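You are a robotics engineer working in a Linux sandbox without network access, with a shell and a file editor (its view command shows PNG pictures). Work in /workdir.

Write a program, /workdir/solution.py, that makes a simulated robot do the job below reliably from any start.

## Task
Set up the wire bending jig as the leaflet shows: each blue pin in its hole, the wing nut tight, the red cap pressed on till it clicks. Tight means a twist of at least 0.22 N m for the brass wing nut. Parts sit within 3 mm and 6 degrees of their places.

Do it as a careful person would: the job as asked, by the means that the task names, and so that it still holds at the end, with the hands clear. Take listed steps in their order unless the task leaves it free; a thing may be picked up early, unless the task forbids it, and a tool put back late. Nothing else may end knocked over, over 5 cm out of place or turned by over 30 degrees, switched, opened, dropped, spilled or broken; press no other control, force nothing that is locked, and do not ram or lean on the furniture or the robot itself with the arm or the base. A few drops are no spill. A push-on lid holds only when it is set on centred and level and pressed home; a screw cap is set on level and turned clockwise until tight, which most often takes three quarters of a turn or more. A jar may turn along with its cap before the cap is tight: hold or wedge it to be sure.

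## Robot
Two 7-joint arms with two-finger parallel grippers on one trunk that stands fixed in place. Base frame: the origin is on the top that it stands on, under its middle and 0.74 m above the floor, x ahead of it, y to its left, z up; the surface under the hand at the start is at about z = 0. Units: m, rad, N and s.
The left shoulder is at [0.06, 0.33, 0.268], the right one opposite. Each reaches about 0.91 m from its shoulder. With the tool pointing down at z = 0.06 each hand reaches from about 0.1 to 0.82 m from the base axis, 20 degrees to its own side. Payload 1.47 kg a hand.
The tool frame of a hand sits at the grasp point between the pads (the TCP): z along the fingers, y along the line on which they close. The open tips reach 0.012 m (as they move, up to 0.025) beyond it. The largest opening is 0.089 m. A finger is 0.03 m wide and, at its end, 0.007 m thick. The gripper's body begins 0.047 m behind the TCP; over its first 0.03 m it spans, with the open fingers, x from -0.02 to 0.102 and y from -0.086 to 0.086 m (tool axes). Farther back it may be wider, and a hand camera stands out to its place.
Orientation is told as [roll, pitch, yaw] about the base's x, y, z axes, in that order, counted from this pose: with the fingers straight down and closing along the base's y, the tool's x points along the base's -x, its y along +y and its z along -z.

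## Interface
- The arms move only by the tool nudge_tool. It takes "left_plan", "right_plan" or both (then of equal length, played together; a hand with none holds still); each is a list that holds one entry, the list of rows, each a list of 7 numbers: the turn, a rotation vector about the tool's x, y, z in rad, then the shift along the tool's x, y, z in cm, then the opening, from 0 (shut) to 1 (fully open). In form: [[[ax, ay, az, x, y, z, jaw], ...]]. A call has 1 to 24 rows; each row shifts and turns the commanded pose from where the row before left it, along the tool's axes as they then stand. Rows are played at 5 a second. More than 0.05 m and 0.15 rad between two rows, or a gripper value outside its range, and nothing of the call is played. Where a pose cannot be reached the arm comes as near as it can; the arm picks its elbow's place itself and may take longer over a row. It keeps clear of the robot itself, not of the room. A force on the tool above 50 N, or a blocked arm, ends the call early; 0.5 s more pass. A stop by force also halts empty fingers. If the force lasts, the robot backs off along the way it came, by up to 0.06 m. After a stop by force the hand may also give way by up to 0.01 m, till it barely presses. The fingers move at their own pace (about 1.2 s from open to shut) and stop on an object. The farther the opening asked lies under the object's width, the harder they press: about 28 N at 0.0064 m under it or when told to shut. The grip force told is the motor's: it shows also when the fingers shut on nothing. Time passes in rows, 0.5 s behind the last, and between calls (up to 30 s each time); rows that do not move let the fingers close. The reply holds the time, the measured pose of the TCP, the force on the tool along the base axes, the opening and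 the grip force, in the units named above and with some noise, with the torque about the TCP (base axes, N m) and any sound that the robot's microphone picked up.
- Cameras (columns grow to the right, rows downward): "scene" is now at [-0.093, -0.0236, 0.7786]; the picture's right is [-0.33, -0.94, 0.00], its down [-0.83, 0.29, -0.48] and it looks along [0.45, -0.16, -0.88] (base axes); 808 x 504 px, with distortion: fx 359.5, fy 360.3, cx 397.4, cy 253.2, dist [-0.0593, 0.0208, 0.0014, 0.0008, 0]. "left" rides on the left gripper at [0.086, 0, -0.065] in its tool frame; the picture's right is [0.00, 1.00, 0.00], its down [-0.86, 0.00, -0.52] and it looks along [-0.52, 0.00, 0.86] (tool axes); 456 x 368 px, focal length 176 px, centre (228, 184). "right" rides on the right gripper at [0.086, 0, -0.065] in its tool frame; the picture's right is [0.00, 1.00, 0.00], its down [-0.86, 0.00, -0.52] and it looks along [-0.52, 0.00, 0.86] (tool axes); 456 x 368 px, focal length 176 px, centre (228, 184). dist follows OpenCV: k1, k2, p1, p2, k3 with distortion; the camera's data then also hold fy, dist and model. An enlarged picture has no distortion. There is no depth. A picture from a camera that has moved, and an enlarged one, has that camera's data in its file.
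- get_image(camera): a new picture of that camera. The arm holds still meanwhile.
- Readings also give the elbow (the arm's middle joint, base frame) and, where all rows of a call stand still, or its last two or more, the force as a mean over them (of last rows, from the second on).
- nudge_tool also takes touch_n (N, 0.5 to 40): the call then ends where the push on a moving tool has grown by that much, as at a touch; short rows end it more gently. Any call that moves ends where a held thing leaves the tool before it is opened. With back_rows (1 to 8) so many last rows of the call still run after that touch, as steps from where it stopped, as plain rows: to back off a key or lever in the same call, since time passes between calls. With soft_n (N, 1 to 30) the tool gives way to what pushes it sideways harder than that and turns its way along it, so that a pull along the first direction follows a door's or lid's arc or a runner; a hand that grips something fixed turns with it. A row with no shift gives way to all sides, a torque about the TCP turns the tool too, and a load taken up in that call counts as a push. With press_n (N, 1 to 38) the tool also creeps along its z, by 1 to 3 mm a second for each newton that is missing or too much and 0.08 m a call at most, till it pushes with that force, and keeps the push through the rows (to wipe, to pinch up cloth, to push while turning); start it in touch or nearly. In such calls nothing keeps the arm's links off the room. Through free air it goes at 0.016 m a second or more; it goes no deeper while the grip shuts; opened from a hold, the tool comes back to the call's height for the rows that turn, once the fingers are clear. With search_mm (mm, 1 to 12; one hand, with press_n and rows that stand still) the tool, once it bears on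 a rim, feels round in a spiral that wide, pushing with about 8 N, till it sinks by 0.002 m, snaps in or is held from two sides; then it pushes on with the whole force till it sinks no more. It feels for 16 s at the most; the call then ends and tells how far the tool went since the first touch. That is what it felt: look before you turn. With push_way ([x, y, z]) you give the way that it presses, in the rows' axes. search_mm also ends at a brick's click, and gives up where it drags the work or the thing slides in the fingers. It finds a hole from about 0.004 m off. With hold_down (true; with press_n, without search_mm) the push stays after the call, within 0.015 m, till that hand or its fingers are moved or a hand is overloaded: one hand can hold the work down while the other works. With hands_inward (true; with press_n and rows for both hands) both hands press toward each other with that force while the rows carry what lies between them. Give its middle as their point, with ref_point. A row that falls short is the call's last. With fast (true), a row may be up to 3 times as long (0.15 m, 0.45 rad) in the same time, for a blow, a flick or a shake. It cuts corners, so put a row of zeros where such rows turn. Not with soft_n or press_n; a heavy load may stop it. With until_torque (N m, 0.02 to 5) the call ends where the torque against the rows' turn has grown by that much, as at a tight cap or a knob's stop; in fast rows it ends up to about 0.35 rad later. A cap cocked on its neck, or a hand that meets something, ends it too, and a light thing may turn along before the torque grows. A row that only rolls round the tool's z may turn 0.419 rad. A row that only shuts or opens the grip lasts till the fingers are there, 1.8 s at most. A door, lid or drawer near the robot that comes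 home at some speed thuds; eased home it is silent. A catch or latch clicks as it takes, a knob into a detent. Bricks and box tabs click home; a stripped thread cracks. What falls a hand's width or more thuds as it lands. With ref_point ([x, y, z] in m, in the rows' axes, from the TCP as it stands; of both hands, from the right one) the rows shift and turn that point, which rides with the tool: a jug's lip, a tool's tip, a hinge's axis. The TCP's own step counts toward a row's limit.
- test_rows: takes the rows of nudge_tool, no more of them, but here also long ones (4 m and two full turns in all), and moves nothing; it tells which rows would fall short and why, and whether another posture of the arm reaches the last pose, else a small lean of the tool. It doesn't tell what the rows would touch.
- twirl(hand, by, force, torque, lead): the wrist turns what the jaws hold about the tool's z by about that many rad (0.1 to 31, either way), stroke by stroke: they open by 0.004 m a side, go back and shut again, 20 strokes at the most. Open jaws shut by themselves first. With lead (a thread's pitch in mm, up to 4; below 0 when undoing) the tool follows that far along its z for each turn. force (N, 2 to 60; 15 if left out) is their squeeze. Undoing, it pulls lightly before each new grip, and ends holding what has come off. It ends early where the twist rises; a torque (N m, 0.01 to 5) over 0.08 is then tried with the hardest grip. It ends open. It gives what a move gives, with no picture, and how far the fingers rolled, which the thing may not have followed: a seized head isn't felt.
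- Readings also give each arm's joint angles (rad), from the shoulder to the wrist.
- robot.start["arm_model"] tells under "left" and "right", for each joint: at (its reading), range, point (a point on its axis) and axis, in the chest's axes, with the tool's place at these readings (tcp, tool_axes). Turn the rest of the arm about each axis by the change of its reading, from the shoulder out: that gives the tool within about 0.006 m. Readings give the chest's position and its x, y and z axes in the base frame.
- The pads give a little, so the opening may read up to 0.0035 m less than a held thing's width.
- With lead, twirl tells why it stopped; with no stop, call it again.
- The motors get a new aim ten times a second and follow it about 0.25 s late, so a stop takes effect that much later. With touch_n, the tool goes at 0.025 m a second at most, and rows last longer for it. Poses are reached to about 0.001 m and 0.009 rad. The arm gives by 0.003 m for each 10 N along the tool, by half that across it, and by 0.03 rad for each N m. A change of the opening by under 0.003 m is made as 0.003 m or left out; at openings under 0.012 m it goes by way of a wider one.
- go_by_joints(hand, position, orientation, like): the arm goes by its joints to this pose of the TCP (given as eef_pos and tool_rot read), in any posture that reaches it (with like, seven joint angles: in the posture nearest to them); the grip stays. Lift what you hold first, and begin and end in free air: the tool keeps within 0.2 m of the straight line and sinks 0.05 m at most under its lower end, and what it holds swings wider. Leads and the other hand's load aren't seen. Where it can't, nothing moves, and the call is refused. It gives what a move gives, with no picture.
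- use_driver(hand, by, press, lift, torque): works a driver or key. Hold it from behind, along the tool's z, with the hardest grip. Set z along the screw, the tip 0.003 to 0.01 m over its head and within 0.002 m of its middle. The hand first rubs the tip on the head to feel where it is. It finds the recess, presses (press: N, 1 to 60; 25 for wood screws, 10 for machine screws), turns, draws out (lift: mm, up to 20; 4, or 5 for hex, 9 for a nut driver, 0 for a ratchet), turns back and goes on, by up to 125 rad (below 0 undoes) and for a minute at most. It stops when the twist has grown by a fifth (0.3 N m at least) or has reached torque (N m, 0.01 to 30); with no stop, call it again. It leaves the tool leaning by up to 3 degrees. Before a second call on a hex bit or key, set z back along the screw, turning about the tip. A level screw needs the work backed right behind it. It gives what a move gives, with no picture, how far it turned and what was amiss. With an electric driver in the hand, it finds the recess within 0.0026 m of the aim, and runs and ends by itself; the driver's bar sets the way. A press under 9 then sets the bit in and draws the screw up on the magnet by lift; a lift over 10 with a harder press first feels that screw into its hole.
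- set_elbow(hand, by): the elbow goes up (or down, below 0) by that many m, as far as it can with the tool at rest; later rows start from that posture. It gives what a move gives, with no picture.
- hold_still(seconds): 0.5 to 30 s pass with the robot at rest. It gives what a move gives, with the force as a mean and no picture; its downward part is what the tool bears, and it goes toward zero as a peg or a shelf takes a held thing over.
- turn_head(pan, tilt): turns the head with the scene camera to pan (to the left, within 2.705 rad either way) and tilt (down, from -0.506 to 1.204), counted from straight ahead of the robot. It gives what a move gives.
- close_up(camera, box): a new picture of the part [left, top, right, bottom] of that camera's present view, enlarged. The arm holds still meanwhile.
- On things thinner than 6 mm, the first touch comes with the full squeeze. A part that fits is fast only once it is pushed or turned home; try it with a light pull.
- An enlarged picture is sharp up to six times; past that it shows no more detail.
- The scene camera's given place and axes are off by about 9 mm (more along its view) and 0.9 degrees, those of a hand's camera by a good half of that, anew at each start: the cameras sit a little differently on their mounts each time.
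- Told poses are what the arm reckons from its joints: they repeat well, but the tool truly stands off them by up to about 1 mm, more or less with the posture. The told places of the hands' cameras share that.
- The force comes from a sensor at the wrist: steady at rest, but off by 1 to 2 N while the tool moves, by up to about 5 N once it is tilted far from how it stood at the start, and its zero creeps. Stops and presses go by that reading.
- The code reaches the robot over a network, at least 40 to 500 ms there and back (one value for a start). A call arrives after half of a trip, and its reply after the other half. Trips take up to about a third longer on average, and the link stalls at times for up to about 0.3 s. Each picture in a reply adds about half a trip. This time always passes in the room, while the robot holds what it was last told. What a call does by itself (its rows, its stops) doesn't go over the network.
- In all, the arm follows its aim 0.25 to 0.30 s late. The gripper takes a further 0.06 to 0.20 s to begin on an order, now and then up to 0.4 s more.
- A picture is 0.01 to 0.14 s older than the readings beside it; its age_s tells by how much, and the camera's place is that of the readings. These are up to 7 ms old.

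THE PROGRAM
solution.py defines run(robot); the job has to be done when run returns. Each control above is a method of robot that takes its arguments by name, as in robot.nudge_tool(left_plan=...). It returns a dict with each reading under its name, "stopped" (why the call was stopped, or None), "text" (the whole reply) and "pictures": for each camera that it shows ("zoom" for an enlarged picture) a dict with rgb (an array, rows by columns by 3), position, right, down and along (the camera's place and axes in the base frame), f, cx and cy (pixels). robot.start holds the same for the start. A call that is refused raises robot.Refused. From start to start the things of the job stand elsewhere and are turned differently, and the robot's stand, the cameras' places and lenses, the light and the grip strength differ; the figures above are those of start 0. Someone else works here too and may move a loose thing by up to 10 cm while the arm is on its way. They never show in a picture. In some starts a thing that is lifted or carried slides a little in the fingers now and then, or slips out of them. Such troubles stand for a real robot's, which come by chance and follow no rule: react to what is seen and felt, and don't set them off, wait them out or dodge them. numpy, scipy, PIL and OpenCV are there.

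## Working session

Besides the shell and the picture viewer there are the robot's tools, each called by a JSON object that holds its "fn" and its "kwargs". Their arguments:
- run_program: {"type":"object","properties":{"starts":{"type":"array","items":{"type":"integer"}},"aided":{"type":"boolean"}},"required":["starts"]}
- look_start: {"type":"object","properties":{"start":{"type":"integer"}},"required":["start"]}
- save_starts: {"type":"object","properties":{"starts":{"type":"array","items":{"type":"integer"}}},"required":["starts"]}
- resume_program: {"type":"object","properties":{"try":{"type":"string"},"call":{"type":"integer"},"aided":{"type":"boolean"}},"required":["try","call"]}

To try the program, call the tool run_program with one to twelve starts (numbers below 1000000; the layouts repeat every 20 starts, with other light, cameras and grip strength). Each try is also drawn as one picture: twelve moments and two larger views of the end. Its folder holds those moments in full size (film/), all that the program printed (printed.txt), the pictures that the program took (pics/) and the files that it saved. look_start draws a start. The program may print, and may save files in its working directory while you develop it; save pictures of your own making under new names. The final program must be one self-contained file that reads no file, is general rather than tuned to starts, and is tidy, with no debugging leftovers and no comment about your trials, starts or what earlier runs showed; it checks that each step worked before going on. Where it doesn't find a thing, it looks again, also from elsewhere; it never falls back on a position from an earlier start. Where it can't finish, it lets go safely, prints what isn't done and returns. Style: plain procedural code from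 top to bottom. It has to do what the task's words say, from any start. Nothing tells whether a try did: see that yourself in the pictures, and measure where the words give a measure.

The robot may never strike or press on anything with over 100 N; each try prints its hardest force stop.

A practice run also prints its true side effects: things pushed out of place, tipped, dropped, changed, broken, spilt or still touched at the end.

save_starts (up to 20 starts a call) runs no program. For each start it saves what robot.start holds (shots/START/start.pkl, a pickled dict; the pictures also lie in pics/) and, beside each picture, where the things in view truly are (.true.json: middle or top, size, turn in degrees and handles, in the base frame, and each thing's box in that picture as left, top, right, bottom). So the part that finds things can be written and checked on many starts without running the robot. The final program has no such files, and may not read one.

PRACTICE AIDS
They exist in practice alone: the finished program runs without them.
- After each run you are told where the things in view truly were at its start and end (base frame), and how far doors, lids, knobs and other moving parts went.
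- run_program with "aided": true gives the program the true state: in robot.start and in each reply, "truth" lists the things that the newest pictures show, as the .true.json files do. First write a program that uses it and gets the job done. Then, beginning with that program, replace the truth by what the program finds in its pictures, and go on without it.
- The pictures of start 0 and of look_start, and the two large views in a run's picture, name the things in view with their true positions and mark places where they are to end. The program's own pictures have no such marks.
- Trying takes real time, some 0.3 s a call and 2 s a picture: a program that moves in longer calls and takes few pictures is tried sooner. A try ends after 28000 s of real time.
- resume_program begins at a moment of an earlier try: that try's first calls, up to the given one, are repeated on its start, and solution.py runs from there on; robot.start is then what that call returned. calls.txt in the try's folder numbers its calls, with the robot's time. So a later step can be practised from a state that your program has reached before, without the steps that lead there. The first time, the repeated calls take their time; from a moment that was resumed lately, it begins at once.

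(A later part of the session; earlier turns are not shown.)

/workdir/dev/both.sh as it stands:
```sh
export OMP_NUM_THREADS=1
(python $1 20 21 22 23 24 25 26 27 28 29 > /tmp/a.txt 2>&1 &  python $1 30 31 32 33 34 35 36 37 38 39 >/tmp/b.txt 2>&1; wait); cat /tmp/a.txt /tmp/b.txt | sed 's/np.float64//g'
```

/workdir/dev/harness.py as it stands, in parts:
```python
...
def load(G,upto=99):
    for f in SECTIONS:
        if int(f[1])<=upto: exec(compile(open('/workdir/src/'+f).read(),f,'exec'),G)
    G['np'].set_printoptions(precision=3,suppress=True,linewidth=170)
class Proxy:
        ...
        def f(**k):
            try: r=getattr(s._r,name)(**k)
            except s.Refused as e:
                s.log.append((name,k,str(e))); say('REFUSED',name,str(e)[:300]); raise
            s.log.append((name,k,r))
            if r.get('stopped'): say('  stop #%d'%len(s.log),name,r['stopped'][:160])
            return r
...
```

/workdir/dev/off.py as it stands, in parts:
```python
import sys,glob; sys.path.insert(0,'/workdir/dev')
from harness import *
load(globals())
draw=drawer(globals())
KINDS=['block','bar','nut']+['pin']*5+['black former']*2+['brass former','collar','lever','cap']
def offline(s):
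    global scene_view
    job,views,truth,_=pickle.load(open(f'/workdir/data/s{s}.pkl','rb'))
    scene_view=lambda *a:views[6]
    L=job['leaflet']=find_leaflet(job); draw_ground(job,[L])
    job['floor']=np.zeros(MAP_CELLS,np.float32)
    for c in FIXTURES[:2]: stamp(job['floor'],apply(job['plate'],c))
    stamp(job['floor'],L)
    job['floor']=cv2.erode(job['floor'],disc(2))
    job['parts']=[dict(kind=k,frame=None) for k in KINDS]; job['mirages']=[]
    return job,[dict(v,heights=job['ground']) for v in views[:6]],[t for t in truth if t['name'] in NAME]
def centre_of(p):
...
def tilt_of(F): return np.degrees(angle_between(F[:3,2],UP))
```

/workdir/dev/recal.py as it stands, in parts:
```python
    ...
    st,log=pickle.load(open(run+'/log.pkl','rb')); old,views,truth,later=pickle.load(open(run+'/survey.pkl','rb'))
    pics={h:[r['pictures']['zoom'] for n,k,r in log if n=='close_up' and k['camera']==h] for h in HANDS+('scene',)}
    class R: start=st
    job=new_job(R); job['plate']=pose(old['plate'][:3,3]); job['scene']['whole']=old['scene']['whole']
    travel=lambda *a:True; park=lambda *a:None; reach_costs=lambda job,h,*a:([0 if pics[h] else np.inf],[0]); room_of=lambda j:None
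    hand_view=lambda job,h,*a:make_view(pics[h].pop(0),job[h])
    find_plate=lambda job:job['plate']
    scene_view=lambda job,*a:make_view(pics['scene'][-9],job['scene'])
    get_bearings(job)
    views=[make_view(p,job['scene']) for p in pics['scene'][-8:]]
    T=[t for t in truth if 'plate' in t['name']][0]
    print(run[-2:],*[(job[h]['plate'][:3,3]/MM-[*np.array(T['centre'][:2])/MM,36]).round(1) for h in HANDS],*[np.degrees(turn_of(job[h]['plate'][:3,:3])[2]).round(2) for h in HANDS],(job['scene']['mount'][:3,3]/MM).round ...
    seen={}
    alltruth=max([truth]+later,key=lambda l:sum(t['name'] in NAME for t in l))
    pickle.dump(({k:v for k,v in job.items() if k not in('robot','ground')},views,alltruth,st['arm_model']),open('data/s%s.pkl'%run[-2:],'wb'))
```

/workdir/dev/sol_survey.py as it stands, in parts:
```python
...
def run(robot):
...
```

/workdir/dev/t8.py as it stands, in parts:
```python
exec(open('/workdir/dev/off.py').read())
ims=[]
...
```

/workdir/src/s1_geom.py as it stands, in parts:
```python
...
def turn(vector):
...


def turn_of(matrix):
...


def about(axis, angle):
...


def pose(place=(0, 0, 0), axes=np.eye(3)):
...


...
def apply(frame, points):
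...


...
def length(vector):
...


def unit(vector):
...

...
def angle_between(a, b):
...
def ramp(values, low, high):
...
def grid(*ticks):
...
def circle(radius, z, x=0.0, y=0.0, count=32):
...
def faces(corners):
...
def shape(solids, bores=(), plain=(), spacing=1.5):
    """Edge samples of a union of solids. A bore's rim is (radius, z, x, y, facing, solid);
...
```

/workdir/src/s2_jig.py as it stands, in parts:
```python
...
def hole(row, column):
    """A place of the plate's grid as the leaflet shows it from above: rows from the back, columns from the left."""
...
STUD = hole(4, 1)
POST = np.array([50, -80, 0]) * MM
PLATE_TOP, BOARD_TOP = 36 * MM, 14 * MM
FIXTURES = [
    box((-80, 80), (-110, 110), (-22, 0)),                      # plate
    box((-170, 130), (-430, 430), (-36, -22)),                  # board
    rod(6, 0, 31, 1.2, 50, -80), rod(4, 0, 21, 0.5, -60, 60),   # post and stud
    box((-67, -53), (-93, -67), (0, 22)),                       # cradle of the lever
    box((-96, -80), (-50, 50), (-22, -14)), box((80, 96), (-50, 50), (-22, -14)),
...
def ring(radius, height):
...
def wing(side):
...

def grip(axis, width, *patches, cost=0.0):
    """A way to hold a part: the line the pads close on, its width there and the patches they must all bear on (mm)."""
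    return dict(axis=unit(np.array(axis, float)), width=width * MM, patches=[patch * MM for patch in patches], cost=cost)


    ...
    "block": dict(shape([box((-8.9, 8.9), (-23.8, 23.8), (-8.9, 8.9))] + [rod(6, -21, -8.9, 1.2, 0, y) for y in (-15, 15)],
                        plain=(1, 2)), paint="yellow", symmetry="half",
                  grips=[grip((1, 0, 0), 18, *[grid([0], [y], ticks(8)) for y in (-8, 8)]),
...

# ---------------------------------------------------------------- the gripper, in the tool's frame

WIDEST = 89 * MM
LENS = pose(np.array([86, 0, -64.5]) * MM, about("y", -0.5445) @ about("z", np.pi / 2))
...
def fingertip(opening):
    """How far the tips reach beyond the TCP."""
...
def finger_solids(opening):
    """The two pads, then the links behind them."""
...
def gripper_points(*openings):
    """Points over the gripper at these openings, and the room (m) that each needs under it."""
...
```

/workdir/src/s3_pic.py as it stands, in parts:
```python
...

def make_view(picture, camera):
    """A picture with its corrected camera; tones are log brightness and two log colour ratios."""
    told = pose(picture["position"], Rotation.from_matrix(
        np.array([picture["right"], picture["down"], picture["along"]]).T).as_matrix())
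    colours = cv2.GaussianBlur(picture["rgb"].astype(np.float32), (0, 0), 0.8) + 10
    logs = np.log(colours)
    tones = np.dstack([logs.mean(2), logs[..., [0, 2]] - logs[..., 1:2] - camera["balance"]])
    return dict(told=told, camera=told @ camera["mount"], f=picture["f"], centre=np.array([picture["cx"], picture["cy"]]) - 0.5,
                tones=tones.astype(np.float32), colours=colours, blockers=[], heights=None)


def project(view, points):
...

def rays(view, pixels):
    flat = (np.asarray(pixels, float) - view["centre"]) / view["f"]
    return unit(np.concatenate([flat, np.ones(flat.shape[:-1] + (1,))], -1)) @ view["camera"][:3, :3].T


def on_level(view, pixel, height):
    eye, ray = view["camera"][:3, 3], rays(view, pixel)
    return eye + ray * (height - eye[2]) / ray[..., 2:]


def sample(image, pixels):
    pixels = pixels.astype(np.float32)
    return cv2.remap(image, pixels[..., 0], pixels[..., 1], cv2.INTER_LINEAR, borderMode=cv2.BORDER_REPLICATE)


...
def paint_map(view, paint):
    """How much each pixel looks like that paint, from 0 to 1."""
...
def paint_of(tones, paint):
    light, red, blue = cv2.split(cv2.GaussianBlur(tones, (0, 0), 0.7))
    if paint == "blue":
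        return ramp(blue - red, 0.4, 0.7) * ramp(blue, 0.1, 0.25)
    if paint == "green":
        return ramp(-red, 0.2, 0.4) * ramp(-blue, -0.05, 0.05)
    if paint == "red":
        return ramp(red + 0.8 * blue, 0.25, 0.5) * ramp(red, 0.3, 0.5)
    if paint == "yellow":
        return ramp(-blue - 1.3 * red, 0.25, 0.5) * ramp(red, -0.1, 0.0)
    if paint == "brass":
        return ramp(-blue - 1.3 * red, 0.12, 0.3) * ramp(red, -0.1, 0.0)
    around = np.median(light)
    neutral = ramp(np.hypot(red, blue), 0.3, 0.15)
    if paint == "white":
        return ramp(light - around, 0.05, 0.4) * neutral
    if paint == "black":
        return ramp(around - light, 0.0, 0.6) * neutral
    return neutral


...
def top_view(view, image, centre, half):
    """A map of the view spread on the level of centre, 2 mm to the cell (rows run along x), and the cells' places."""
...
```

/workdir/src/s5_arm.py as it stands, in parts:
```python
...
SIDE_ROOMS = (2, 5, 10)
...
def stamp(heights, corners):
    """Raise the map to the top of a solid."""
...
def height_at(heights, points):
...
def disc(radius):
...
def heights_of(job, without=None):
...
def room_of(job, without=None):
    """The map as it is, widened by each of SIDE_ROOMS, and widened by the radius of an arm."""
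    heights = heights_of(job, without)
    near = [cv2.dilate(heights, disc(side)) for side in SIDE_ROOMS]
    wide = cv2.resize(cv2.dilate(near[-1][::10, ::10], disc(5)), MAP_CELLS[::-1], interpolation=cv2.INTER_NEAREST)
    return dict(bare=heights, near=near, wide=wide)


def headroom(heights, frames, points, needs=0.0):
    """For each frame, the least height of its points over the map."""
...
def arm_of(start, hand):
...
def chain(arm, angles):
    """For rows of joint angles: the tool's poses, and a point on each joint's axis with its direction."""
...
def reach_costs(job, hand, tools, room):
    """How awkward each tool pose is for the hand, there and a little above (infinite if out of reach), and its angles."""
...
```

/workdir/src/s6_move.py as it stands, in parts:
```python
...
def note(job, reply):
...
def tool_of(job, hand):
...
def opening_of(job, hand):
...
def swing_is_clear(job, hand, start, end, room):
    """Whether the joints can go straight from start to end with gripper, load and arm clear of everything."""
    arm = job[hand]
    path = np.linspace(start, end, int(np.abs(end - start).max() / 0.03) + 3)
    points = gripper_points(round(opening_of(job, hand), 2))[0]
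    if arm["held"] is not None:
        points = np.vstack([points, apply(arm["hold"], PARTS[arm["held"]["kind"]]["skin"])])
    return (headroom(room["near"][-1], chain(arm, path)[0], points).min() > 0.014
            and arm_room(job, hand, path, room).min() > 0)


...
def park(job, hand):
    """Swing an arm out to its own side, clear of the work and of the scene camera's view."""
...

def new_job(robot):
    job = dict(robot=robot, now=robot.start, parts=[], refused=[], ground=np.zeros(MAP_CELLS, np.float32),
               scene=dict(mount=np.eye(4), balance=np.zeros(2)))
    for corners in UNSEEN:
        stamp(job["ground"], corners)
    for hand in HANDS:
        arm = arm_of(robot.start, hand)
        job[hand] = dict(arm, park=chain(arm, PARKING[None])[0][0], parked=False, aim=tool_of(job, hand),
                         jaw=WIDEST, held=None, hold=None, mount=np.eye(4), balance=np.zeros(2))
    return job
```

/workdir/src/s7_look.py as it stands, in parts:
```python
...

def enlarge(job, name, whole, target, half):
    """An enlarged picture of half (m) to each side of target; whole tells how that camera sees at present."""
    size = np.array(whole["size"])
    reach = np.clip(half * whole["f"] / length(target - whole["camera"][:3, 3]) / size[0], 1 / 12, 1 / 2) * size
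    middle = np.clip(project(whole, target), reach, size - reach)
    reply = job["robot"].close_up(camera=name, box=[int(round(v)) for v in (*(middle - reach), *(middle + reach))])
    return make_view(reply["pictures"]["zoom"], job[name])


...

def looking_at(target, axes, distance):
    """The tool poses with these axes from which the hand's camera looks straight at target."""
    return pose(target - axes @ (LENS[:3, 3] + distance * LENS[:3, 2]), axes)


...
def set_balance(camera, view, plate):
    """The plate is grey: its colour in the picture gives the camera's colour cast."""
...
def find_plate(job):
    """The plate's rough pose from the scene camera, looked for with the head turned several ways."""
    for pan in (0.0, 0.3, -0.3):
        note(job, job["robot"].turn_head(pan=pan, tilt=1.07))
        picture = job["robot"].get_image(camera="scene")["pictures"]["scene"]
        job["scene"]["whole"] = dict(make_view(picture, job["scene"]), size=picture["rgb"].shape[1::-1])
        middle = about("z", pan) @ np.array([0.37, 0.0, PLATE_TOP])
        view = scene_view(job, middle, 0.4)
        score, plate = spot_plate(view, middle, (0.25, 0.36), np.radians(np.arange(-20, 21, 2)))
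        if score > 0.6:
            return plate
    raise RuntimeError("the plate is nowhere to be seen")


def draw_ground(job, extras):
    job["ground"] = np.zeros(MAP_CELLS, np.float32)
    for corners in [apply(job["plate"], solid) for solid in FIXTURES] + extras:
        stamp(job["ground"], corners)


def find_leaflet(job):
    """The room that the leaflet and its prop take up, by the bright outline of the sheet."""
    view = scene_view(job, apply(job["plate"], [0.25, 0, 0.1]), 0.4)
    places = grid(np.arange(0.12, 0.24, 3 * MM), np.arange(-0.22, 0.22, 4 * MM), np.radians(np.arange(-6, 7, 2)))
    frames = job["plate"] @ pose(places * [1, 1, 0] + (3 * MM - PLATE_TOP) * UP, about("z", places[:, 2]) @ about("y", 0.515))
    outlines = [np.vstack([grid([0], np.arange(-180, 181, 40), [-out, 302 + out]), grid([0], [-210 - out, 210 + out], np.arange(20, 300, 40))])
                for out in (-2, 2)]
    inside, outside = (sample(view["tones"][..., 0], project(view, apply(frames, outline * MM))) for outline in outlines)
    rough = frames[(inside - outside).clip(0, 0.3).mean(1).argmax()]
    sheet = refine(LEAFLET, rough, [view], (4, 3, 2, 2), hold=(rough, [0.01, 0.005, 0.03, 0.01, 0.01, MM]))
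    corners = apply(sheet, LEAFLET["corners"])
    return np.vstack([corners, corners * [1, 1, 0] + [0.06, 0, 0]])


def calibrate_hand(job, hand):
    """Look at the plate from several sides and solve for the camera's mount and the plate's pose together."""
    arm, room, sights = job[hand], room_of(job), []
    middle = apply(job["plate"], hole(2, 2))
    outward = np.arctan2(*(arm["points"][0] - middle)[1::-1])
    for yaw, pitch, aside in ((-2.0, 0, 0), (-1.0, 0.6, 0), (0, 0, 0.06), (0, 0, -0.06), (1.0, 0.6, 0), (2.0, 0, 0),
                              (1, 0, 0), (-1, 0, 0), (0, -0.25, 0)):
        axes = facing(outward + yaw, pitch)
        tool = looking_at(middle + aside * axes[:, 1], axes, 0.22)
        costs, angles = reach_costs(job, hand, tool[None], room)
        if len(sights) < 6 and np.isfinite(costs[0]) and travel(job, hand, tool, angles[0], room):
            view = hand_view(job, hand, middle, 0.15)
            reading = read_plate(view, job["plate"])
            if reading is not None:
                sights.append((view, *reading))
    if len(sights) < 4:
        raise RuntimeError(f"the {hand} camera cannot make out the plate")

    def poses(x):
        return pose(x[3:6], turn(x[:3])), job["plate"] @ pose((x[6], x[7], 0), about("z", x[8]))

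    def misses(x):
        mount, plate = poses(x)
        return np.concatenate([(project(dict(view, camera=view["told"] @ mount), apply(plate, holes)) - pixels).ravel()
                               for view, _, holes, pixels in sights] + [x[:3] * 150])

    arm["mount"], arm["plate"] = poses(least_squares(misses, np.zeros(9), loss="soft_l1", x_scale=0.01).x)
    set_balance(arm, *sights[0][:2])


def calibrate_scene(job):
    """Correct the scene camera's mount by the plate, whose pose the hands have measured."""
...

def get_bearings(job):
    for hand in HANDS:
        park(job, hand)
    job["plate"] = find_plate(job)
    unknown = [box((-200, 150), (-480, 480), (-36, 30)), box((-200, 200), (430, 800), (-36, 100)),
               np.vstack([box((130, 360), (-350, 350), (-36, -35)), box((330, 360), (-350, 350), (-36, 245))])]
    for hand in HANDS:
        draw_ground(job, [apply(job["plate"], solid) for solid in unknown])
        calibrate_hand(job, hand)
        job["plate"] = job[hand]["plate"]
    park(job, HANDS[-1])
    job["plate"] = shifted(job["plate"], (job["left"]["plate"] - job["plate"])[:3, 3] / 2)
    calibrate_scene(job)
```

```bash
cd /workdir && python - <<'EOF'
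s=open('src/s3_pic.py').read()
old=s[s.index('def make_view'):s.index('    colours = cv2.Gauss')]
s=s.replace(old,'''def make_view(picture, camera, told):
    """A picture with its camera's pose as told and as corrected; tones are log brightness and two log colour ratios."""
''')
open('src/s3_pic.py','w').write(s)

s=open('src/s7_look.py').read()
old=s[s.index('def enlarge'):s.index('def looking_at')]
s=s.replace(old,'''def enlarge(job, name, told, target, half):
    """An enlarged picture of half (m) to each side of target, from a camera that is told to be at that pose."""
    whole = dict(job[name]["lens"], camera=told @ job[name]["mount"])
    reach = np.clip(half * whole["f"] / length(target - told[:3, 3]) / whole["size"][0], 1 / 12, 1 / 2) * whole["size"]
    middle = np.clip(project(whole, target), reach, whole["size"] - reach)
    reply = job["robot"].close_up(camera=name, box=[int(round(v)) for v in (*(middle - reach), *(middle + reach))])
    return make_view(reply["pictures"]["zoom"], job[name], told)


def hand_view(job, hand, target, half, heights=None):
    note(job, job["robot"].hold_still(seconds=0.5))
    tool = tool_of(job, hand)
    blockers = [faces(apply(tool, solid)) for solid in finger_solids(opening_of(job, hand))[:4]]
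    return dict(enlarge(job, hand, tool @ LENS, target, half), blockers=blockers, heights=heights)


def scene_view(job, target, half, heights=None):
    return dict(enlarge(job, "scene", job["scene"]["told"], target, half), heights=heights)


''')
s=s.replace('''        job["scene"]["whole"] = dict(make_view(picture, job["scene"]), size=picture["rgb"].shape[1::-1])
''','''        axes = Rotation.from_matrix(np.array([picture["right"], picture["down"], picture["along"]]).T).as_matrix()
        job["scene"]["told"] = pose(picture["position"], axes)
''')
s=s.replace('''def calibrate_hand(job, hand):
    """Look at the plate from several sides and solve for the camera's mount and the plate's pose together."""''','''def calibrate_hand(job, hand):
    """Look at the plate from several sides and solve for the camera's mount and the plate's pose, which is returned."""''')
s=s.replace('''    arm["mount"], arm["plate"] = poses(least_squares(misses, np.zeros(9), loss="soft_l1", x_scale=0.01).x)
    set_balance(arm, *sights[0][:2])
''','''    arm["mount"], plate = poses(least_squares(misses, np.zeros(9), loss="soft_l1", x_scale=0.01).x)
    set_balance(arm, *sights[0][:2])
    return plate
''')
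old=s[s.index('def draw_ground'):s.index('def find_leaflet')]
s=s.replace(old,'''def map_of(job, fixtures, extras):
    heights = np.zeros(MAP_CELLS, np.float32)
    for corners in [apply(job["plate"], solid) for solid in fixtures] + extras:
        stamp(heights, corners)
    return heights


''')
s=s.replace('''def calibrate_hand''','''def add_cloth(job):
    """Put the shirt beside the board on the map, as a heap that rises steeply from its orange outline."""
    middle = apply(job["plate"], [-0.03, 0.63, -0.033])
    view = scene_view(job, middle, 0.35)
    orange, points = top_view(view, paint_map(view, "orange"), middle, (0.24, 0.195))
    outline = cv2.morphologyEx(cv2.morphologyEx((orange > 0.5).astype(np.uint8), cv2.MORPH_OPEN, disc(4)), cv2.MORPH_CLOSE, disc(12))
    heap = np.minimum(1.5 * 2 * MM * cv2.distanceTransform(outline, cv2.DIST_L2, 5), 0.13).repeat(2, 0).repeat(2, 1)
    low = ((points[0, 0, :2] - MAP_CORNER) / MM).astype(int)
    patch = job["ground"][low[0]:low[0] + heap.shape[0], low[1]:low[1] + heap.shape[1]]
    np.maximum(patch, heap[:patch.shape[0], :patch.shape[1]], out=patch)


def calibrate_hand''')
old=s[s.index('def get_bearings'):]
s=s.replace(old,'''def get_bearings(job):
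    """Measure the plate and the cameras, and map all that stays where it is."""
    for hand in HANDS:
        park(job, hand)
    job["plate"] = find_plate(job)
    unknown = [box((-200, 150), (-480, 480), (-36, 30)), box((-200, 200), (430, 800), (-36, 100)),
               np.vstack([box((130, 360), (-350, 350), (-36, -35)), box((270, 360), (-350, 350), (-36, 245))])]
    job["ground"] = map_of(job, FIXTURES, [apply(job["plate"], solid) for solid in unknown])
    left, right = (calibrate_hand(job, hand) for hand in HANDS)
    job["plate"] = pose((left + right)[:3, 3] / 2, turn(turn_of(left[:3, :3]) / 2 + turn_of(right[:3, :3]) / 2))
    park(job, HANDS[-1])
    calibrate_scene(job)
    job["leaflet"] = find_leaflet(job)
    job["ground"] = map_of(job, FIXTURES, [job["leaflet"]])
    job["floor"] = cv2.erode(map_of(job, FIXTURES[:2], [job["leaflet"]]), disc(2))
    add_cloth(job)
''')
open('src/s7_look.py','w').write(s)

s=open('src/s3_pic.py').read()
s=s.replace('''    if paint == "yellow":''','''    if paint == "orange":
        return ramp(red, 0.4, 0.55)
    if paint == "yellow":''')
s=s.replace('''    if paint == "white":
        return ramp(light - around, 0.05, 0.4) * neutral
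    if paint == "black":
        return ramp(around - light, 0.0, 0.6) * neutral
    return neutral
''','''    return neutral * (ramp(light - around, 0.05, 0.4) if paint == "white" else ramp(around - light, 0.0, 0.6))
''')
old=s[s.index('def on_level'):s.index('def sample')]
s=s.replace(old,'')
old=s[s.index('def rays'):s.index('def sample')]
s=s.replace(old,'')
open('src/s3_pic.py','w').write(s)

s=open('src/s6_move.py').read()
old=s[s.index('def new_job'):]
s=s.replace(old,'''def new_job(robot):
    job = dict(robot=robot, now=robot.start, refused=[], mirages=[], ground=np.zeros(MAP_CELLS, np.float32),
               parts=[dict(kind=kind, frame=None, done=False, rest=np.inf) for _, kind, _ in STEPS])
    for corners in UNSEEN:
        stamp(job["ground"], corners)
    for name in HANDS + ("scene",):
        picture = robot.start["pictures"][name]
        lens = dict(f=picture["f"], centre=np.array([picture["cx"], picture["cy"]]), size=np.array(picture["rgb"].shape[1::-1]))
        job[name] = dict(lens=lens, mount=np.eye(4), balance=np.zeros(2))
    for hand in HANDS:
        arm = arm_of(robot.start, hand)
        job[hand].update(arm, park=chain(arm, PARKING[None])[0][0], parked=False, aim=tool_of(job, hand), jaw=WIDEST, held=None)
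    return job
''')
open('src/s6_move.py','w').write(s)

s=open('src/s2_jig.py').read()
old=s[s.index('def grip('):s.index('# ---------------------------------------------------------------- the gripper')]
new='''def grip(axis, width, *patches, spare=10, cost=0.0):
    """A way to hold a part: the line the pads close on, its width there, the patches that the pads must all bear on
    and how much wider they open beforehand (mm)."""
    return dict(axis=unit(np.array(axis, float)), width=width * MM, opening=(width + spare) * MM,
                patches=[patch * MM for patch in patches], cost=cost)


def ticks(half, middle=0.0):
    return middle + np.linspace(-half, half, int(half) + 1)


def across(radius, half):
    return grip((0, 1, 0), 2 * radius, grid([0], [0], ticks(half)))


def by_faces(radius, height):
    rim = circle(radius, 0, count=24) / MM
    return grip((0, 0, 1), height, rim[rim[:, 0] > 3], rim[rim[:, 0] < -3], cost=1.0)


UPRIGHT, ON_SIDE, ON_FLANK = np.eye(3), about("y", np.pi / 2), about("x", np.pi / 2)
PARTS = {
    "block": dict(shape([box((-8.9, 8.9), (-23.8, 23.8), (-8.9, 8.9))] + [rod(6, -21, -8.9, 1.2, 0, y) for y in (-15, 15)],
                        plain=(1, 2)),
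                  paint="yellow", symmetry="half", rests=(UPRIGHT, ON_SIDE),
                  grips=[grip((1, 0, 0), 18, *[grid([0], [y], ticks(8)) for y in (-8, 8)]),
                         grip((0, 1, 0), 48, *[grid([x], [0], ticks(8)) for x in (-3, 3)], cost=0.5)]),
    "lever": dict(shape([rod(14, -6, 6, 0.5, 143.5), box((18.5, 131.5), (-6, 6), (-5, 5.5)),
                         box((-21.5, 21.5), (-8.75, 8.75), (-6, 6), 2)],
                        [(7.2, 6 * side, 143.5, 0, side, 0) for side in (1, -1)], plain=(0, 1), spacing=2.5),
                  paint="red", symmetry="flat", rests=(UPRIGHT,),
                  grips=[grip((0, 1, 0), 12, *[grid([x], [0], ticks(5)) for x in (77, 93)], spare=14)]),
    "pin": dict(shape([rod(6, -20, 20, 1.5)]), paint="blue", symmetry="ends", rests=(UPRIGHT, ON_SIDE), grips=[across(6, 18.5)]),
    "black former": dict(ring(15, 16), paint="black", symmetry="ends", rests=(UPRIGHT, ON_SIDE), grips=[across(15, 7.5), by_faces(11, 16)]),
    "brass former": dict(ring(11, 16), paint="brass", symmetry="ends", rests=(UPRIGHT, ON_SIDE), grips=[across(11, 7.5), by_faces(9, 16)]),
    "collar": dict(ring(13, 10), paint="white", symmetry="ends", rests=(UPRIGHT, ON_SIDE), grips=[across(13, 4.5), by_faces(10, 10)]),
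    "cap": dict(shape([np.vstack([circle(10, -8), circle(11, -7), circle(11, 6), circle(8, 8)])],
                      [(7.7, -8, 0, 0, -1, 0), (6.1, -6.4, 0, 0, -1, 0)]),
                paint="red", symmetry="round", rests=(UPRIGHT, ON_SIDE), grips=[across(11, 6.5), by_faces(8, 16)]),
    "bar": dict(shape([box((-25.9, 25.9), (-9.9, 9.9), (-6.4, 6.4)), rod(6, -16.4, -6.4, 1.2, 16, 0)],
                      [(4.5, side * 6.4, -14, 0, side, 0) for side in (1, -1)], plain=(1,)),
                paint="green", symmetry="none", rests=(about("y", -0.26), ON_FLANK),
                grips=[grip((0, 1, 0), 20, *[grid([x], [0], ticks(6)) for x in (-8, 8)]),
                       grip((1, 0, 0), 52, *[grid([0], [y], ticks(6)) for y in (-3, 3)], cost=0.5)]),
    "nut": dict(shape([rod(8.4, -6, 6, 0.5), wing(1), wing(-1)], [(5, side * 6, 0, 0, side, 0) for side in (1, -1)]),
                paint="brass", symmetry="half", rests=(UPRIGHT, ON_FLANK),
                grips=[grip((0, 1, 0), 17, grid([0], [0], ticks(5.5))),
                       grip((1, 0, 0), 40, grid([0], [-1.5, 1.5], ticks(3, 8.6)), spare=16),
                       grip((0, 0, 1), 12, grid([0], ticks(7), [0]), spare=16, cost=2.0)]),
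}

# The leaflet's steps in their order: a name, the kind of part and its pose on the plate.
PIN_HOLES = [(0, 2), (1, 1), (1, 3), (2, 4), (3, 3)]
STEPS = [("yellow stop block", "block", pose(hole(1.5, 0) + 9 * MM * UP, about("z", np.pi / 2))),
         ("green clamp bar", "bar", pose(STUD + np.array([0, -14, 6.4]) * MM, about("z", -np.pi / 2))),
         ("wing nut", "nut", pose(STUD + 18.8 * MM * UP)),
         *[(f"pin in row {row + 1}, column {column + 1}", "pin", pose(hole(row, column) + 4 * MM * UP)) for row, column in PIN_HOLES],
         ("far black former", "black former", pose(hole(1, 3) + 8 * MM * UP)),
         ("brass former", "brass former", pose(hole(2, 4) + 8 * MM * UP)),
         ("near black former", "black former", pose(hole(3, 3) + 8 * MM * UP)),
         ("white collar", "collar", pose(POST + 5 * MM * UP)),
         ("lever", "lever", pose(POST + np.array([-143.5, 0, 16]) * MM)),
         ("red cap", "cap", pose(POST + 30 * MM * UP))]


'''
s=s.replace(old,new)
open('src/s2_jig.py','w').write(s)
EOF
cat > src/s9_plan.py <<'EOF'


# ---------------------------------------------------------------- choosing how to move a part

STEEPEST = np.radians(66)


def holds_of(grip):
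    """The ways to apply a grip: tool poses in the part's frame, their costs, and the tool's attitudes with each one's number."""
    if "holds" not in grip:
        middle = np.vstack(grip["patches"]).mean(0)
        side = UP if abs(grip["axis"][2]) < 0.5 else np.eye(3)[1]
        level = np.array([np.cross(grip["axis"], side), grip["axis"], side]).T
        attitudes = np.concatenate([level @ about("z", flip) @ about("y", np.radians(np.arange(0, 360, 7.5))) for flip in (0, np.pi)])
        offsets = grid(np.arange(-24, 25, 3), [0], np.arange(-12, 15, 1.5)) * MM - fingertip(grip["width"]) * UP
        numbers = np.repeat(np.arange(len(attitudes)), len(offsets))
        tools = pose(middle, attitudes[numbers]) @ pose(np.tile(offsets, (len(attitudes), 1)))
        costs = np.full(len(tools), grip["cost"])
        for patch in grip["patches"]:
            local = (patch - tools[:, None, :3, 3]) @ tools[:, :3, :3]
            inset = np.minimum(15 * MM - np.abs(local[..., 0]), fingertip(grip["width"]) - local[..., 2])
            covered = ramp(inset, 0, MM).sum(1)
            costs += np.where(covered > 1.9, 2 * ramp(covered, min(8, len(patch)), 2) + ramp(inset.max(1), 5 * MM, MM), np.inf) / len(grip["patches"])
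        costs += 40 * np.abs(np.tile(offsets[:, 0], len(attitudes)))
        keep = np.isfinite(costs)
        grip["holds"] = dict(tools=tools[keep], costs=costs[keep], attitudes=pose(middle, attitudes), numbers=numbers[keep])
    return grip["holds"]


def equals(model, frame, flips=False):
    """The poses in which a part looks the same as at frame, those end over end only if asked."""
    count = {"round": 24, "ends": 24, "half": 2}.get(model["symmetry"], 1)
    frames = frame @ pose(axes=about("z", np.arange(count) * 2 * np.pi / count))
    return np.concatenate([frames, frames @ pose(axes=about("x", np.pi))]) if flips and model["symmetry"] == "ends" else frames


def squared_up(model, frame):
    """A round part's pose spun so that its y axis is level; a part that all but stands upright is taken to do so."""
    axes = frame[:3, :3]
    if model["symmetry"] == "ends" and axes[2, 2] < 0:
        axes = axes @ about("x", np.pi)
    if model["symmetry"] in ("round", "ends"):
        level = unit(np.cross(UP, axes[:, 2]))
        axes = np.array([np.cross(level, axes[:, 2]), level, axes[:, 2]]).T if level.any() else axes
    if axes[2, 2] > np.cos(0.04):
        axes = turn(np.cross(axes[:, 2], UP)) @ axes
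    return pose(frame[:3, 3], axes)


def tilt_costs(tools):
    lean, roll = angle_between(tools[..., :3, 2], -UP), np.arcsin(np.abs(tools[..., 2, 1]).clip(0, 1))
    return np.where((lean < STEEPEST) & (roll < 0.55), 0.3 * lean + 0.8 * lean ** 2 + 3 * roll, np.inf)


def clearance_costs(room, tools, points, needs):
    spare = [headroom(near, tools, points, needs) for near in room["near"]]
    return np.where(spare[0] > 0, 0.6 * ramp(spare[0], 2 * MM, 0) + 1.0 * (spare[1] < 0) + 0.4 * (spare[2] < 0), np.inf)


def rough_costs(job, hand, holds, frames, room, points, needs):
    """For each hold and each pose of the part: the cost by the tool's attitude alone, and with a few of the gripper's points."""
    attitudes = frames @ holds["attitudes"][:, None]
    costs = tilt_costs(attitudes)
    fine = np.isfinite(costs)
    if fine.any():
        costs[fine] += reach_costs(job, hand, attitudes[fine] @ pose(-0.022 * UP), room)[0]
    costs = costs[holds["numbers"]]
    few = np.union1d(ConvexHull(points).vertices[::3], np.flatnonzero(points[:, 2] > points[:, 2].max() - 0.1 * MM)[::4])
    rows, columns = np.nonzero(np.isfinite(costs + holds["costs"][:, None]))
    for start in range(0, len(rows), 20000):
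        batch = rows[start:start + 20000], columns[start:start + 20000]
        costs[batch] += clearance_costs(room, frames[batch[1]] @ holds["tools"][batch[0]], points[few], needs[few])
    return costs


def best_hold(job, hand, grip, holds, ends, limit):
    """The cheapest hold that suits both ends of a move, if under limit. Each end is the part's possible poses there and
    the room round it; rough costs are replaced by exact ones until the best hold has only those."""
    points, needs = gripper_points(grip["width"], grip["opening"])
    costs, totals = [], holds["costs"]
    for frames, room in ends:
        costs.append(rough_costs(job, hand, dict(holds, costs=np.where(totals < limit, totals, np.inf)), frames, room, points, needs))
        totals = totals + costs[-1].min(1)
    exact, best = [np.zeros(cost.shape, bool) for cost in costs], None
    for _ in range(60):
        totals = holds["costs"] + costs[0].min(1) + costs[1].min(1)
        rows = np.argsort(totals)[:50]
        rows = rows[totals[rows] < limit]
        if not len(rows):
            break
        choices = [cost[rows].argmin(1) for cost in costs]
        for (frames, room), cost, known, columns in zip(ends, costs, exact, choices):
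            fresh = rows[~known[rows, columns]], columns[~known[rows, columns]]
            if len(fresh[0]):
                tools = frames[fresh[1]] @ holds["tools"][fresh[0]]
                cost[fresh] = tilt_costs(tools) + clearance_costs(room, tools, points, needs) + reach_costs(job, hand, tools, room)[0]
                known[fresh] = True
        sums = holds["costs"][rows] + costs[0][rows, choices[0]] + costs[1][rows, choices[1]]
        k = sums.argmin()
        if sums[k] < limit:
            best = dict(cost=sums[k], hand=hand, grip=grip, tool=holds["tools"][rows[k]],
                        source=ends[0][0][choices[0][k]], target=ends[1][0][choices[1][k]])
            limit = sums[k] - 0.15
    return best


def best_move(job, part, targets, limit, for_screwing=False):
    """The cheapest way, if under limit, to take a part to one of targets; for screwing it must be held along its axis."""
    model, best = PARTS[part["kind"]], None
    ends = [(equals(model, part["frame"]), room_of(job)), (targets, room_of(job, part))]
    for hand in sorted(HANDS, key=lambda hand: length(job[hand]["points"][0] - part["frame"][:3, 3])):
        for grip in model["grips"][:1 if for_screwing else None]:
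            holds = holds_of(grip)
            if for_screwing:
                centred = (holds["tools"][:, 2, 2] < -0.9999) & (length(holds["tools"][:, :2, 3]) < 0.1 * MM)
                holds = dict(holds, costs=np.where(centred, holds["costs"], np.inf))
            best = best_hold(job, hand, grip, holds, ends, best["cost"] if best else limit) or best
    return best


def free_spots(job, part):
    """A clear spot of the board on either side of the plate."""
    clear = np.abs(heights_of(job, part) - BOARD_TOP) < MM
    spots = []
    for side in (1, -1):
        places = apply(job["plate"], grid(np.arange(-130, 21, 10), side * np.arange(150, 380, 10), [-22]) * MM)
        space = height_at(cv2.distanceTransform(clear.astype(np.uint8), cv2.DIST_L2, 5), places) * MM
        spots.append(places[np.argmax(np.minimum(space, 0.06) - 0.1 * length(places - apply(job["plate"], [0, side * 0.19, 0])))])
    return spots


def resting_poses(job, part, rest):
    """The poses in which a part can lie in that attitude on a free spot of the board."""
    model = PARTS[part["kind"]]
    corners = model["corners"] @ rest.T
    lying = pose(-np.r_[(corners.min(0) + corners.max(0))[:2] / 2, corners[:, 2].min()], rest)
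    yaws = [0.0] if model["symmetry"] in ("round", "ends") and rest is UPRIGHT else np.radians(np.arange(0, 360, 30))
    frames = np.concatenate([equals(model, pose(spot, about("z", yaw)) @ lying, True) for spot in free_spots(job, part) for yaw in yaws])
    return frames[headroom(heights_of(job, part), frames, model["skin"]) > -MM]


def plan_move(job, part, place):
    """The best next move of a part: to its place on the plate, or else to the board, where it is easier to take."""
    model = PARTS[part["kind"]]
    best = best_move(job, part, equals(model, job["plate"] @ place, True), 20.0, part["kind"] == "nut")
    best = best and dict(best, rest=None)
    for rank, rest in enumerate(model["rests"]):
        detour = 2.5 + 4 * rank
        limit = best["cost"] - detour if best else 20.0
        move = rank < part["rest"] and limit > 1 and best_move(job, part, resting_poses(job, part, rest), limit)
        if move:
            best = dict(move, rest=rank, cost=move["cost"] + detour)
    return best
EOF
python - <<'EOF'
s=open('/workdir/dev/recal.py').read()
s=s.replace("job['scene']['whole']=old['scene']['whole']","")
s=s.replace("pics={h:[r['pictures']['zoom'] for n,k,r in log if n=='close_up' and k['camera']==h] for h in HANDS+('scene',)}","""pics={h:[] for h in HANDS+('scene',)}
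    for n,k,r in log:
        if isinstance(r,dict) and 'left_eef_pos' in r: last=r
        if n=='close_up':
            p=r['pictures']['zoom']; h=k['camera']
            pics[h].append((p,old['scene']['whole']['told'] if h=='scene' else tool_of(dict(now=last),h)@LENS))
    mv=lambda x,c:make_view(x[0],c,x[1])""")
s=s.replace("make_view(pics[h].pop(0),job[h])","mv(pics[h].pop(0),job[h])").replace("scene_view=lambda job,*a:make_view(pics['scene'][-9],job['scene'])","order=[-9,-2,-5]; scene_view=lambda job,*a:mv(pics['scene'][order.pop(0)],job['scene'])").replace("make_view(p,job['scene'])","mv(p,job['scene'])")
a=s.index("    print(run[-2:]"); b=s.index("    seen={}")
s=s[:a]+"    print(run[-2:],(job['plate'][:2,3]/MM-np.array(T['centre'][:2])/MM).round(1),np.degrees(turn_of(job['plate'][:3,:3])[2]).round(2),end=' | ')\n"+s[b:]
s=s.replace("not in('robot','ground')","not in('robot',)")
open('/workdir/dev/recal.py','w').write(s)
s=open('/workdir/dev/off.py').read()
a=s.index("    scene_view=lambda"); b=s.index("    return job,[dict")
s=s[:a]+s[b:]
open('/workdir/dev/off.py','w').write(s)
EOF
python dev/recal.py; cat > dev/t11.py <<'EOF'
exec(open('/workdir/dev/off.py').read())
for s in sys.argv[1:]:
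    job,views,truth=offline(s); job['parts']=[dict(p,rest=np.inf) for p in pickle.load(open(f'data/p{s}.pkl','rb'))]
    out=[]
    for p,(name,kind,place) in zip(job['parts'],STEPS):
        if p['frame'] is None: continue
        assert p['kind']==kind or 'former' in kind
        m=PARTS[p['kind']]; F=p['frame']
        if p['kind']=='lever': F=job['plate']@pose((0.065,-0.3435,-0.008),about('z',np.pi/2))
        if tilt_of(F)<5: F=pose(F[:3,3],turn(np.cross(F[:3,2],UP))@F[:3,:3])
        p['frame']=squared_up(m,F); txt=p['kind'][:5]+'%.0f'%tilt_of(p['frame'])
        if p['kind']!=kind: place=[q for _,k,q in STEPS if k==p['kind']][-1]
        t=time.time()
        for it in range(4):
            mv=plan_move(job,p,place)
            if not mv: txt+=' FAIL'; break
            txt+=' %s%.1f(%.0f,%.0f)%s'%(mv['hand'][0],mv['cost'],180-tilt_of(mv['source']@mv['tool']),180-tilt_of(mv['target']@mv['tool']),'' if mv['rest'] is None else '>r%d'%mv['rest'])
            p['frame']=squared_up(m,mv['target'])
            if mv['rest'] is None: break
            p['rest']=mv['rest']
        p['frame']=job['plate']@place
        if it or not mv or mv['cost']>2.5 or len(sys.argv)==2: out.append(txt+' %.0fs'%(time.time()-t))
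    print(s,' | '.join(out),flush=True)
EOF
OMP_NUM_THREADS=1 python dev/t11.py 22
```

```text
20 [0.2 0.2] 0.18 | 21 [0.2 0.1] 0.08 | 22 [0.3 0.2] 0.11 | 23 [0.2 0.2] 0.1 | 24 [0.1 0.5] 0.03 | 25 [ 0.3 -0.5] 0.01 | 26 [-0.2 -0.1] 0.05 | 27 [-0.2 -0.6] 0.02 | 28 [-0.2  0.7] 0.05 | 29 [-0.3  0.2] -0.04 | 30 [-0.3  0.3] -0.02 | 31 [ 0.2 -0.1] -0.0 | 32 [-0.1  0.3] -0.09 | 33 [ 0.  -0.2] -0.01 | 34 [ 0.5 -0.1] 0.05 | 35 [ 0.1 -0. ] 0.02 | 36 [-0.2 -0. ] 0.08 | 37 [0.  0.2] 0.11 | 38 [ 0.  -0.6] 0.13 | 39 [0.4 0.6] 0.15 | 22 block0 FAIL 5s | bar90 FAIL 2s | nut91 FAIL 6s | pin6 FAIL 32s | pin0 FAIL 33s | pin0 FAIL 30s | pin0 FAIL 32s | pin0 FAIL 34s | black0 FAIL 69s | black0 FAIL 66s | brass0 FAIL 59s | colla0 FAIL 59s | lever0 FAIL 0s | cap0 FAIL 32s
```

```bash
cd /workdir && python - <<'EOF'
s=open('src/s9_plan.py').read()
old=s[s.index('def tilt_costs'):s.index('def free_spots')]
new='''def tilt_costs(grip, tools):
    """Leaning costs; the fingers come straight down, so the line they close on has to be nearly level."""
    lean, roll = angle_between(tools[..., :3, 2], -UP), np.abs(tools[..., 2, 1])
    level = roll < (grip["opening"] - grip["width"] - 4 * MM) / (32 * MM)
    return np.where((lean < STEEPEST) & level, 0.3 * lean + 0.8 * lean ** 2 + 3 * roll, np.inf)


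def clearance_costs(room, tools, points, needs):
    placed = apply(tools, points)
    spare = (placed[..., 2:] - height_at(room["near"], placed) - needs[:, None]).min(1)
    return np.where(spare[:, 0] > 0, 0.6 * ramp(spare[:, 0], 2 * MM, 0) + (spare[:, 1:] < 0) @ [1.0, 0.4], np.inf)


def rough_costs(job, hand, grip, holds, ends, room, limit):
    """For either end of a move, each hold and each pose of the part there: a cost that is mostly under the exact one."""
    points, needs = gripper_points(grip["width"], grip["opening"])
    few = np.union1d(ConvexHull(points).vertices[::3], np.flatnonzero(points[:, 2] > points[:, 2].max() - 0.1 * MM)[::4])
    attitudes = [frames @ holds["attitudes"][:, None] @ pose(-0.022 * UP) for frames in ends]
    costs = [tilt_costs(grip, tools) for tools in attitudes]
    for end in (0, 1):
        fine = costs[end] + costs[1 - end].min(1, keepdims=True) + holds["costs"].min() < limit
        costs[end][~fine] = np.inf
        if fine.any():
            costs[end][fine] += reach_costs(job, hand, attitudes[end][fine], room)[0]
    costs = [cost[holds["numbers"]] for cost in costs]
    for end in (0, 1):
        fine = costs[end] + (costs[1 - end].min(1) + holds["costs"])[:, None] < limit
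        costs[end][~fine] = np.inf
        for rows, columns in zip(*(np.array_split(index, fine.sum() // 10000 + 1) for index in np.nonzero(fine))):
            costs[end][rows, columns] += clearance_costs(room, ends[end][columns] @ holds["tools"][rows], points[few], needs[few])
    return costs


def best_hold(job, hand, grip, holds, ends, room, limit):
    """The cheapest hold, if under limit, that suits one of the part's poses at either end of a move.
    Rough costs are replaced by exact ones for as long as they promise better."""
    costs = rough_costs(job, hand, grip, holds, ends, room, limit)
    exact, best = [np.zeros(cost.shape, bool) for cost in costs], None
    for _ in range(50):
        totals = holds["costs"] + costs[0].min(1) + costs[1].min(1)
        rows = np.argsort(totals)[:50]
        rows = rows[totals[rows] < limit]
        if not len(rows):
            break
        choices = [cost[rows].argmin(1) for cost in costs]
        for frames, cost, known, columns in zip(ends, costs, exact, choices):
            fresh = rows[~known[rows, columns]], columns[~known[rows, columns]]
            if len(fresh[0]):
                tools = frames[fresh[1]] @ holds["tools"][fresh[0]]
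                cost[fresh] = (tilt_costs(grip, tools) + reach_costs(job, hand, tools, room)[0]
                               + clearance_costs(room, tools, *gripper_points(grip["width"], grip["opening"])))
                known[fresh] = True
        sums = holds["costs"][rows] + costs[0][rows, choices[0]] + costs[1][rows, choices[1]]
        k = sums.argmin()
        if sums[k] < limit:
            best = dict(cost=sums[k], hand=hand, grip=grip, tool=holds["tools"][rows[k]],
                        source=ends[0][choices[0][k]], target=ends[1][choices[1][k]])
            limit = sums[k] - 0.2
    return best


def best_move(job, part, targets, room, limit, for_screwing=False):
    """The cheapest way, if under limit, to take a part to one of targets; for screwing it must be held along its axis."""
    model, best = PARTS[part["kind"]], None
    ends = equals(model, part["frame"]), targets
    for hand in sorted(HANDS, key=lambda hand: length(job[hand]["points"][0] - part["frame"][:3, 3])):
        for grip in model["grips"][:1 if for_screwing else None]:
            holds = holds_of(grip, model["symmetry"])
            if for_screwing:
                centred = (holds["tools"][:, 2, 2] < -0.9999) & (length(holds["tools"][:, :2, 3]) < 0.1 * MM)
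                holds = dict(holds, costs=np.where(centred, holds["costs"], np.inf))
            best = best_hold(job, hand, grip, holds, ends, room, best["cost"] - 0.2 if best else limit) or best
    return best


'''
s=s.replace(old,new)
old=s[s.index('def plan_move'):]
s=s.replace(old,'''def plan_move(job, part, place):
    """The best next move of a part: to its place on the plate, or else to the board, where it is easier to take."""
    model, room = PARTS[part["kind"]], room_of(job, part)
    for limit in (1.2, 2.5, 4, 6, 9, 20):
        move = best_move(job, part, equals(model, job["plate"] @ place, True), room, limit, part["kind"] == "nut")
        if move:
            return dict(move, rest=None)
        for rank, rest in enumerate(model["rests"]):
            spare = limit - 2.5 - 4 * rank
            move = rank < part["rest"] and spare > 0 and best_move(job, part, resting_poses(job, part, rest), room, spare)
            if move:
                return dict(move, rest=rank)
    return None
''')
s=s.replace('def holds_of(grip):','def holds_of(grip, symmetry):')
s=s.replace('''        attitudes = np.concatenate([level @ about("z", flip) @ about("y", np.radians(np.arange(0, 360, 7.5))) for flip in (0, np.pi)])
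        offsets = grid(np.arange(-24, 25, 3), [0], np.arange(-12, 15, 1.5))''','''        spun = symmetry in ("round", "ends") and grip["axis"][2] == 0
        pitches = [0.0] if symmetry in ("round", "ends") and not spun else np.radians(np.arange(0, 360, 7.5))
        attitudes = np.concatenate([level @ about("z", flip) @ about("y", np.array(pitches)) for flip in (0, np.pi)[:2 - spun]])
        offsets = grid(np.arange(-24, 25, 4), [0], np.arange(-12, 15, 1.5))''')
open('src/s9_plan.py','w').write(s)
s=open('src/s5_arm.py').read()
s=s.replace('''    near = [cv2.dilate(heights, disc(side)) for side in SIDE_ROOMS]
    wide = cv2.resize(cv2.dilate(near[-1][::10, ::10], disc(5))''','''    near = np.dstack([cv2.dilate(heights, disc(side)) for side in SIDE_ROOMS])
    wide = cv2.resize(cv2.dilate(near[::10, ::10, -1], disc(5))''')
open('src/s5_arm.py','w').write(s)
s=open('src/s6_move.py').read()
s=s.replace('room["near"][-1]','room["near"][..., -1]')
open('src/s6_move.py','w').write(s)
s=open('src/s2_jig.py').read()
s=s.replace('ticks(3, 8.6)), spare=16)','ticks(3, 8.6)), spare=22)').replace('[0]), spare=16, cost=2.0)','[0]), spare=22, cost=2.0)')
s=s.replace('for y in (-8, 8)]),','for y in (-8, 8)], spare=12),').replace('for x in (-3, 3)], cost=0.5)','for x in (-3, 3)], spare=14, cost=0.5)').replace('for x in (-8, 8)]),','for x in (-8, 8)], spare=12),').replace('for y in (-3, 3)], cost=0.5)','for y in (-3, 3)], spare=14, cost=0.5)')
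open('src/s2_jig.py','w').write(s)
EOF
OMP_NUM_THREADS=1 python dev/t11.py 22
```

```text
22 block0 l4.1(30,30) 1s | bar90 l1.5(7,7)>r1 FAIL 2s | nut91 r4.3(28,30)>r1 FAIL 4s | pin6 l0.1(1,8) 0s | pin0 l0.4(0,0) 0s | pin0 l0.0(0,0) 0s | pin0 l0.0(0,0) 0s | pin0 l0.1(8,8) 0s | black0 l1.1(0,0) 0s | black0 l1.6(7,8) 1s | brass0 l2.8(15,15) 2s | colla0 r1.7(0,0) 1s | lever0 r0.0(0,0) 0s | cap0 r1.6(7,7) 1s
```

```bash
cd /workdir && cat > dev/t12.py <<'EOF'
exec(open('/workdir/dev/off.py').read())
s=sys.argv[1]; i=int(sys.argv[2])
job,views,truth=offline(s); job['parts']=[dict(p,rest=np.inf) for p in pickle.load(open(f'data/p{s}.pkl','rb'))]
for j in range(i): job['parts'][j]['frame']=job['plate']@STEPS[j][2]
p=job['parts'][i]; m=PARTS[p['kind']]; p['frame']=squared_up(m,p['frame']); room=room_of(job,p)
print(p['kind'],p['frame'], 'low',apply(p['frame'],m['corners'])[:,2].min(),headroom(room['bare'],p['frame'],m['skin']))
for g in m['grips']:
  H=holds_of(g,m['symmetry']); pts,needs=gripper_points(g['width'],g['opening'])
  for name,frames in (('src',equals(m,p['frame'])),('goal',equals(m,job['plate']@STEPS[i][2],True)),('rest',resting_poses(job,p,m['rests'][0]))):
    T=frames@H['tools'][:,None]; c=tilt_costs(g,T); f=np.isfinite(c); n1=f.sum()
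    idx=np.flatnonzero(f.ravel()); idx=idx[np.random.permutation(len(idx))[:3000]]; T=T.reshape(-1,4,4)[idx]
    if not len(T): print(g['width'],name,'none'); continue
    cl=np.isfinite(clearance_costs(room,T,pts,needs)); T=T[cl]
    lean=np.round(np.degrees(angle_between(T[:,:3,2],-UP)*np.sign(T[:,2,0])))
    print(g['width'],name,len(H['tools']),n1,len(idx),cl.sum(),'lean',(lean.min(),lean.max()) if len(T) else '',[(lambda l:(len(l),l.min(),l.max()) if len(l) else 0)(lean[np.isfinite(reach_costs(job,h,T,room)[0])]) for h in HANDS] if len(T) else '')
EOF
python dev/t12.py 22 1 | sed 's/np.float64//g'; python dev/t12.py 22 2| sed 's/np.float64//g'
```

```text
bar [[-0.2   -0.001  0.98   0.178]
 [ 0.98   0.003  0.2   -0.218]
 [-0.004  1.     0.     0.024]
 [ 0.     0.     0.     1.   ]] low 0.013846313625469392 -0.00010368596027832654
0.02 src none
0.02 goal 3352 1204 1204 103 lean ((-30.0), (30.0)) [(103, (-30.0), (30.0)), (103, (-30.0), (30.0))]
0.02 rest 3352 28512 3000 995 lean ((-38.0), (60.0)) [(788, (-38.0), (60.0)), (788, (-38.0), (60.0))]
0.052000000000000005 src 6292 2234 2234 305 lean ((-45.0), (60.0)) [(216, (-37.0), (60.0)), (46, (-37.0), (30.0))]
0.052000000000000005 goal 6292 2216 2216 314 lean ((-45.0), (60.0)) [(298, (-45.0), (60.0)), (298, (-45.0), (60.0))]
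0.052000000000000005 rest 6292 53184 3000 254 lean ((-40.0), (61.0)) [(203, (-40.0), (61.0)), (187, (-40.0), (61.0))]
nut [[ 1.     0.029  0.003  0.141]
 [-0.003 -0.01   1.    -0.195]
 [ 0.029 -1.    -0.01   0.008]
 [ 0.     0.     0.     1.   ]] low -0.00034393215972661206 -0.00034393215972661206
0.017 src none
0.017 goal 7904 5548 3000 569 lean ((-52.0), (60.0)) [(537, (-45.0), (60.0)), (537, (-45.0), (60.0))]
0.017 rest 7904 133152 3000 416 lean ((-38.0), (60.0)) [(319, (-38.0), (60.0)), (324, (-38.0), (60.0))]
0.04 src 7740 5480 3000 0 lean  
0.04 goal 7740 5316 3000 2505 lean ((-60.0), (60.0)) [(2505, (-60.0), (60.0)), (2494, (-60.0), (60.0))]
0.04 rest 7740 127584 3000 1341 lean ((-38.0), (60.0)) [(1046, (-38.0), (60.0)), (1023, (-38.0), (60.0))]
0.012 src 8708 6644 3000 645 lean ((-39.0), (66.0)) [(374, (-28.0), (66.0)), (89, (-28.0), (43.0))]
0.012 goal none
0.012 rest none
```

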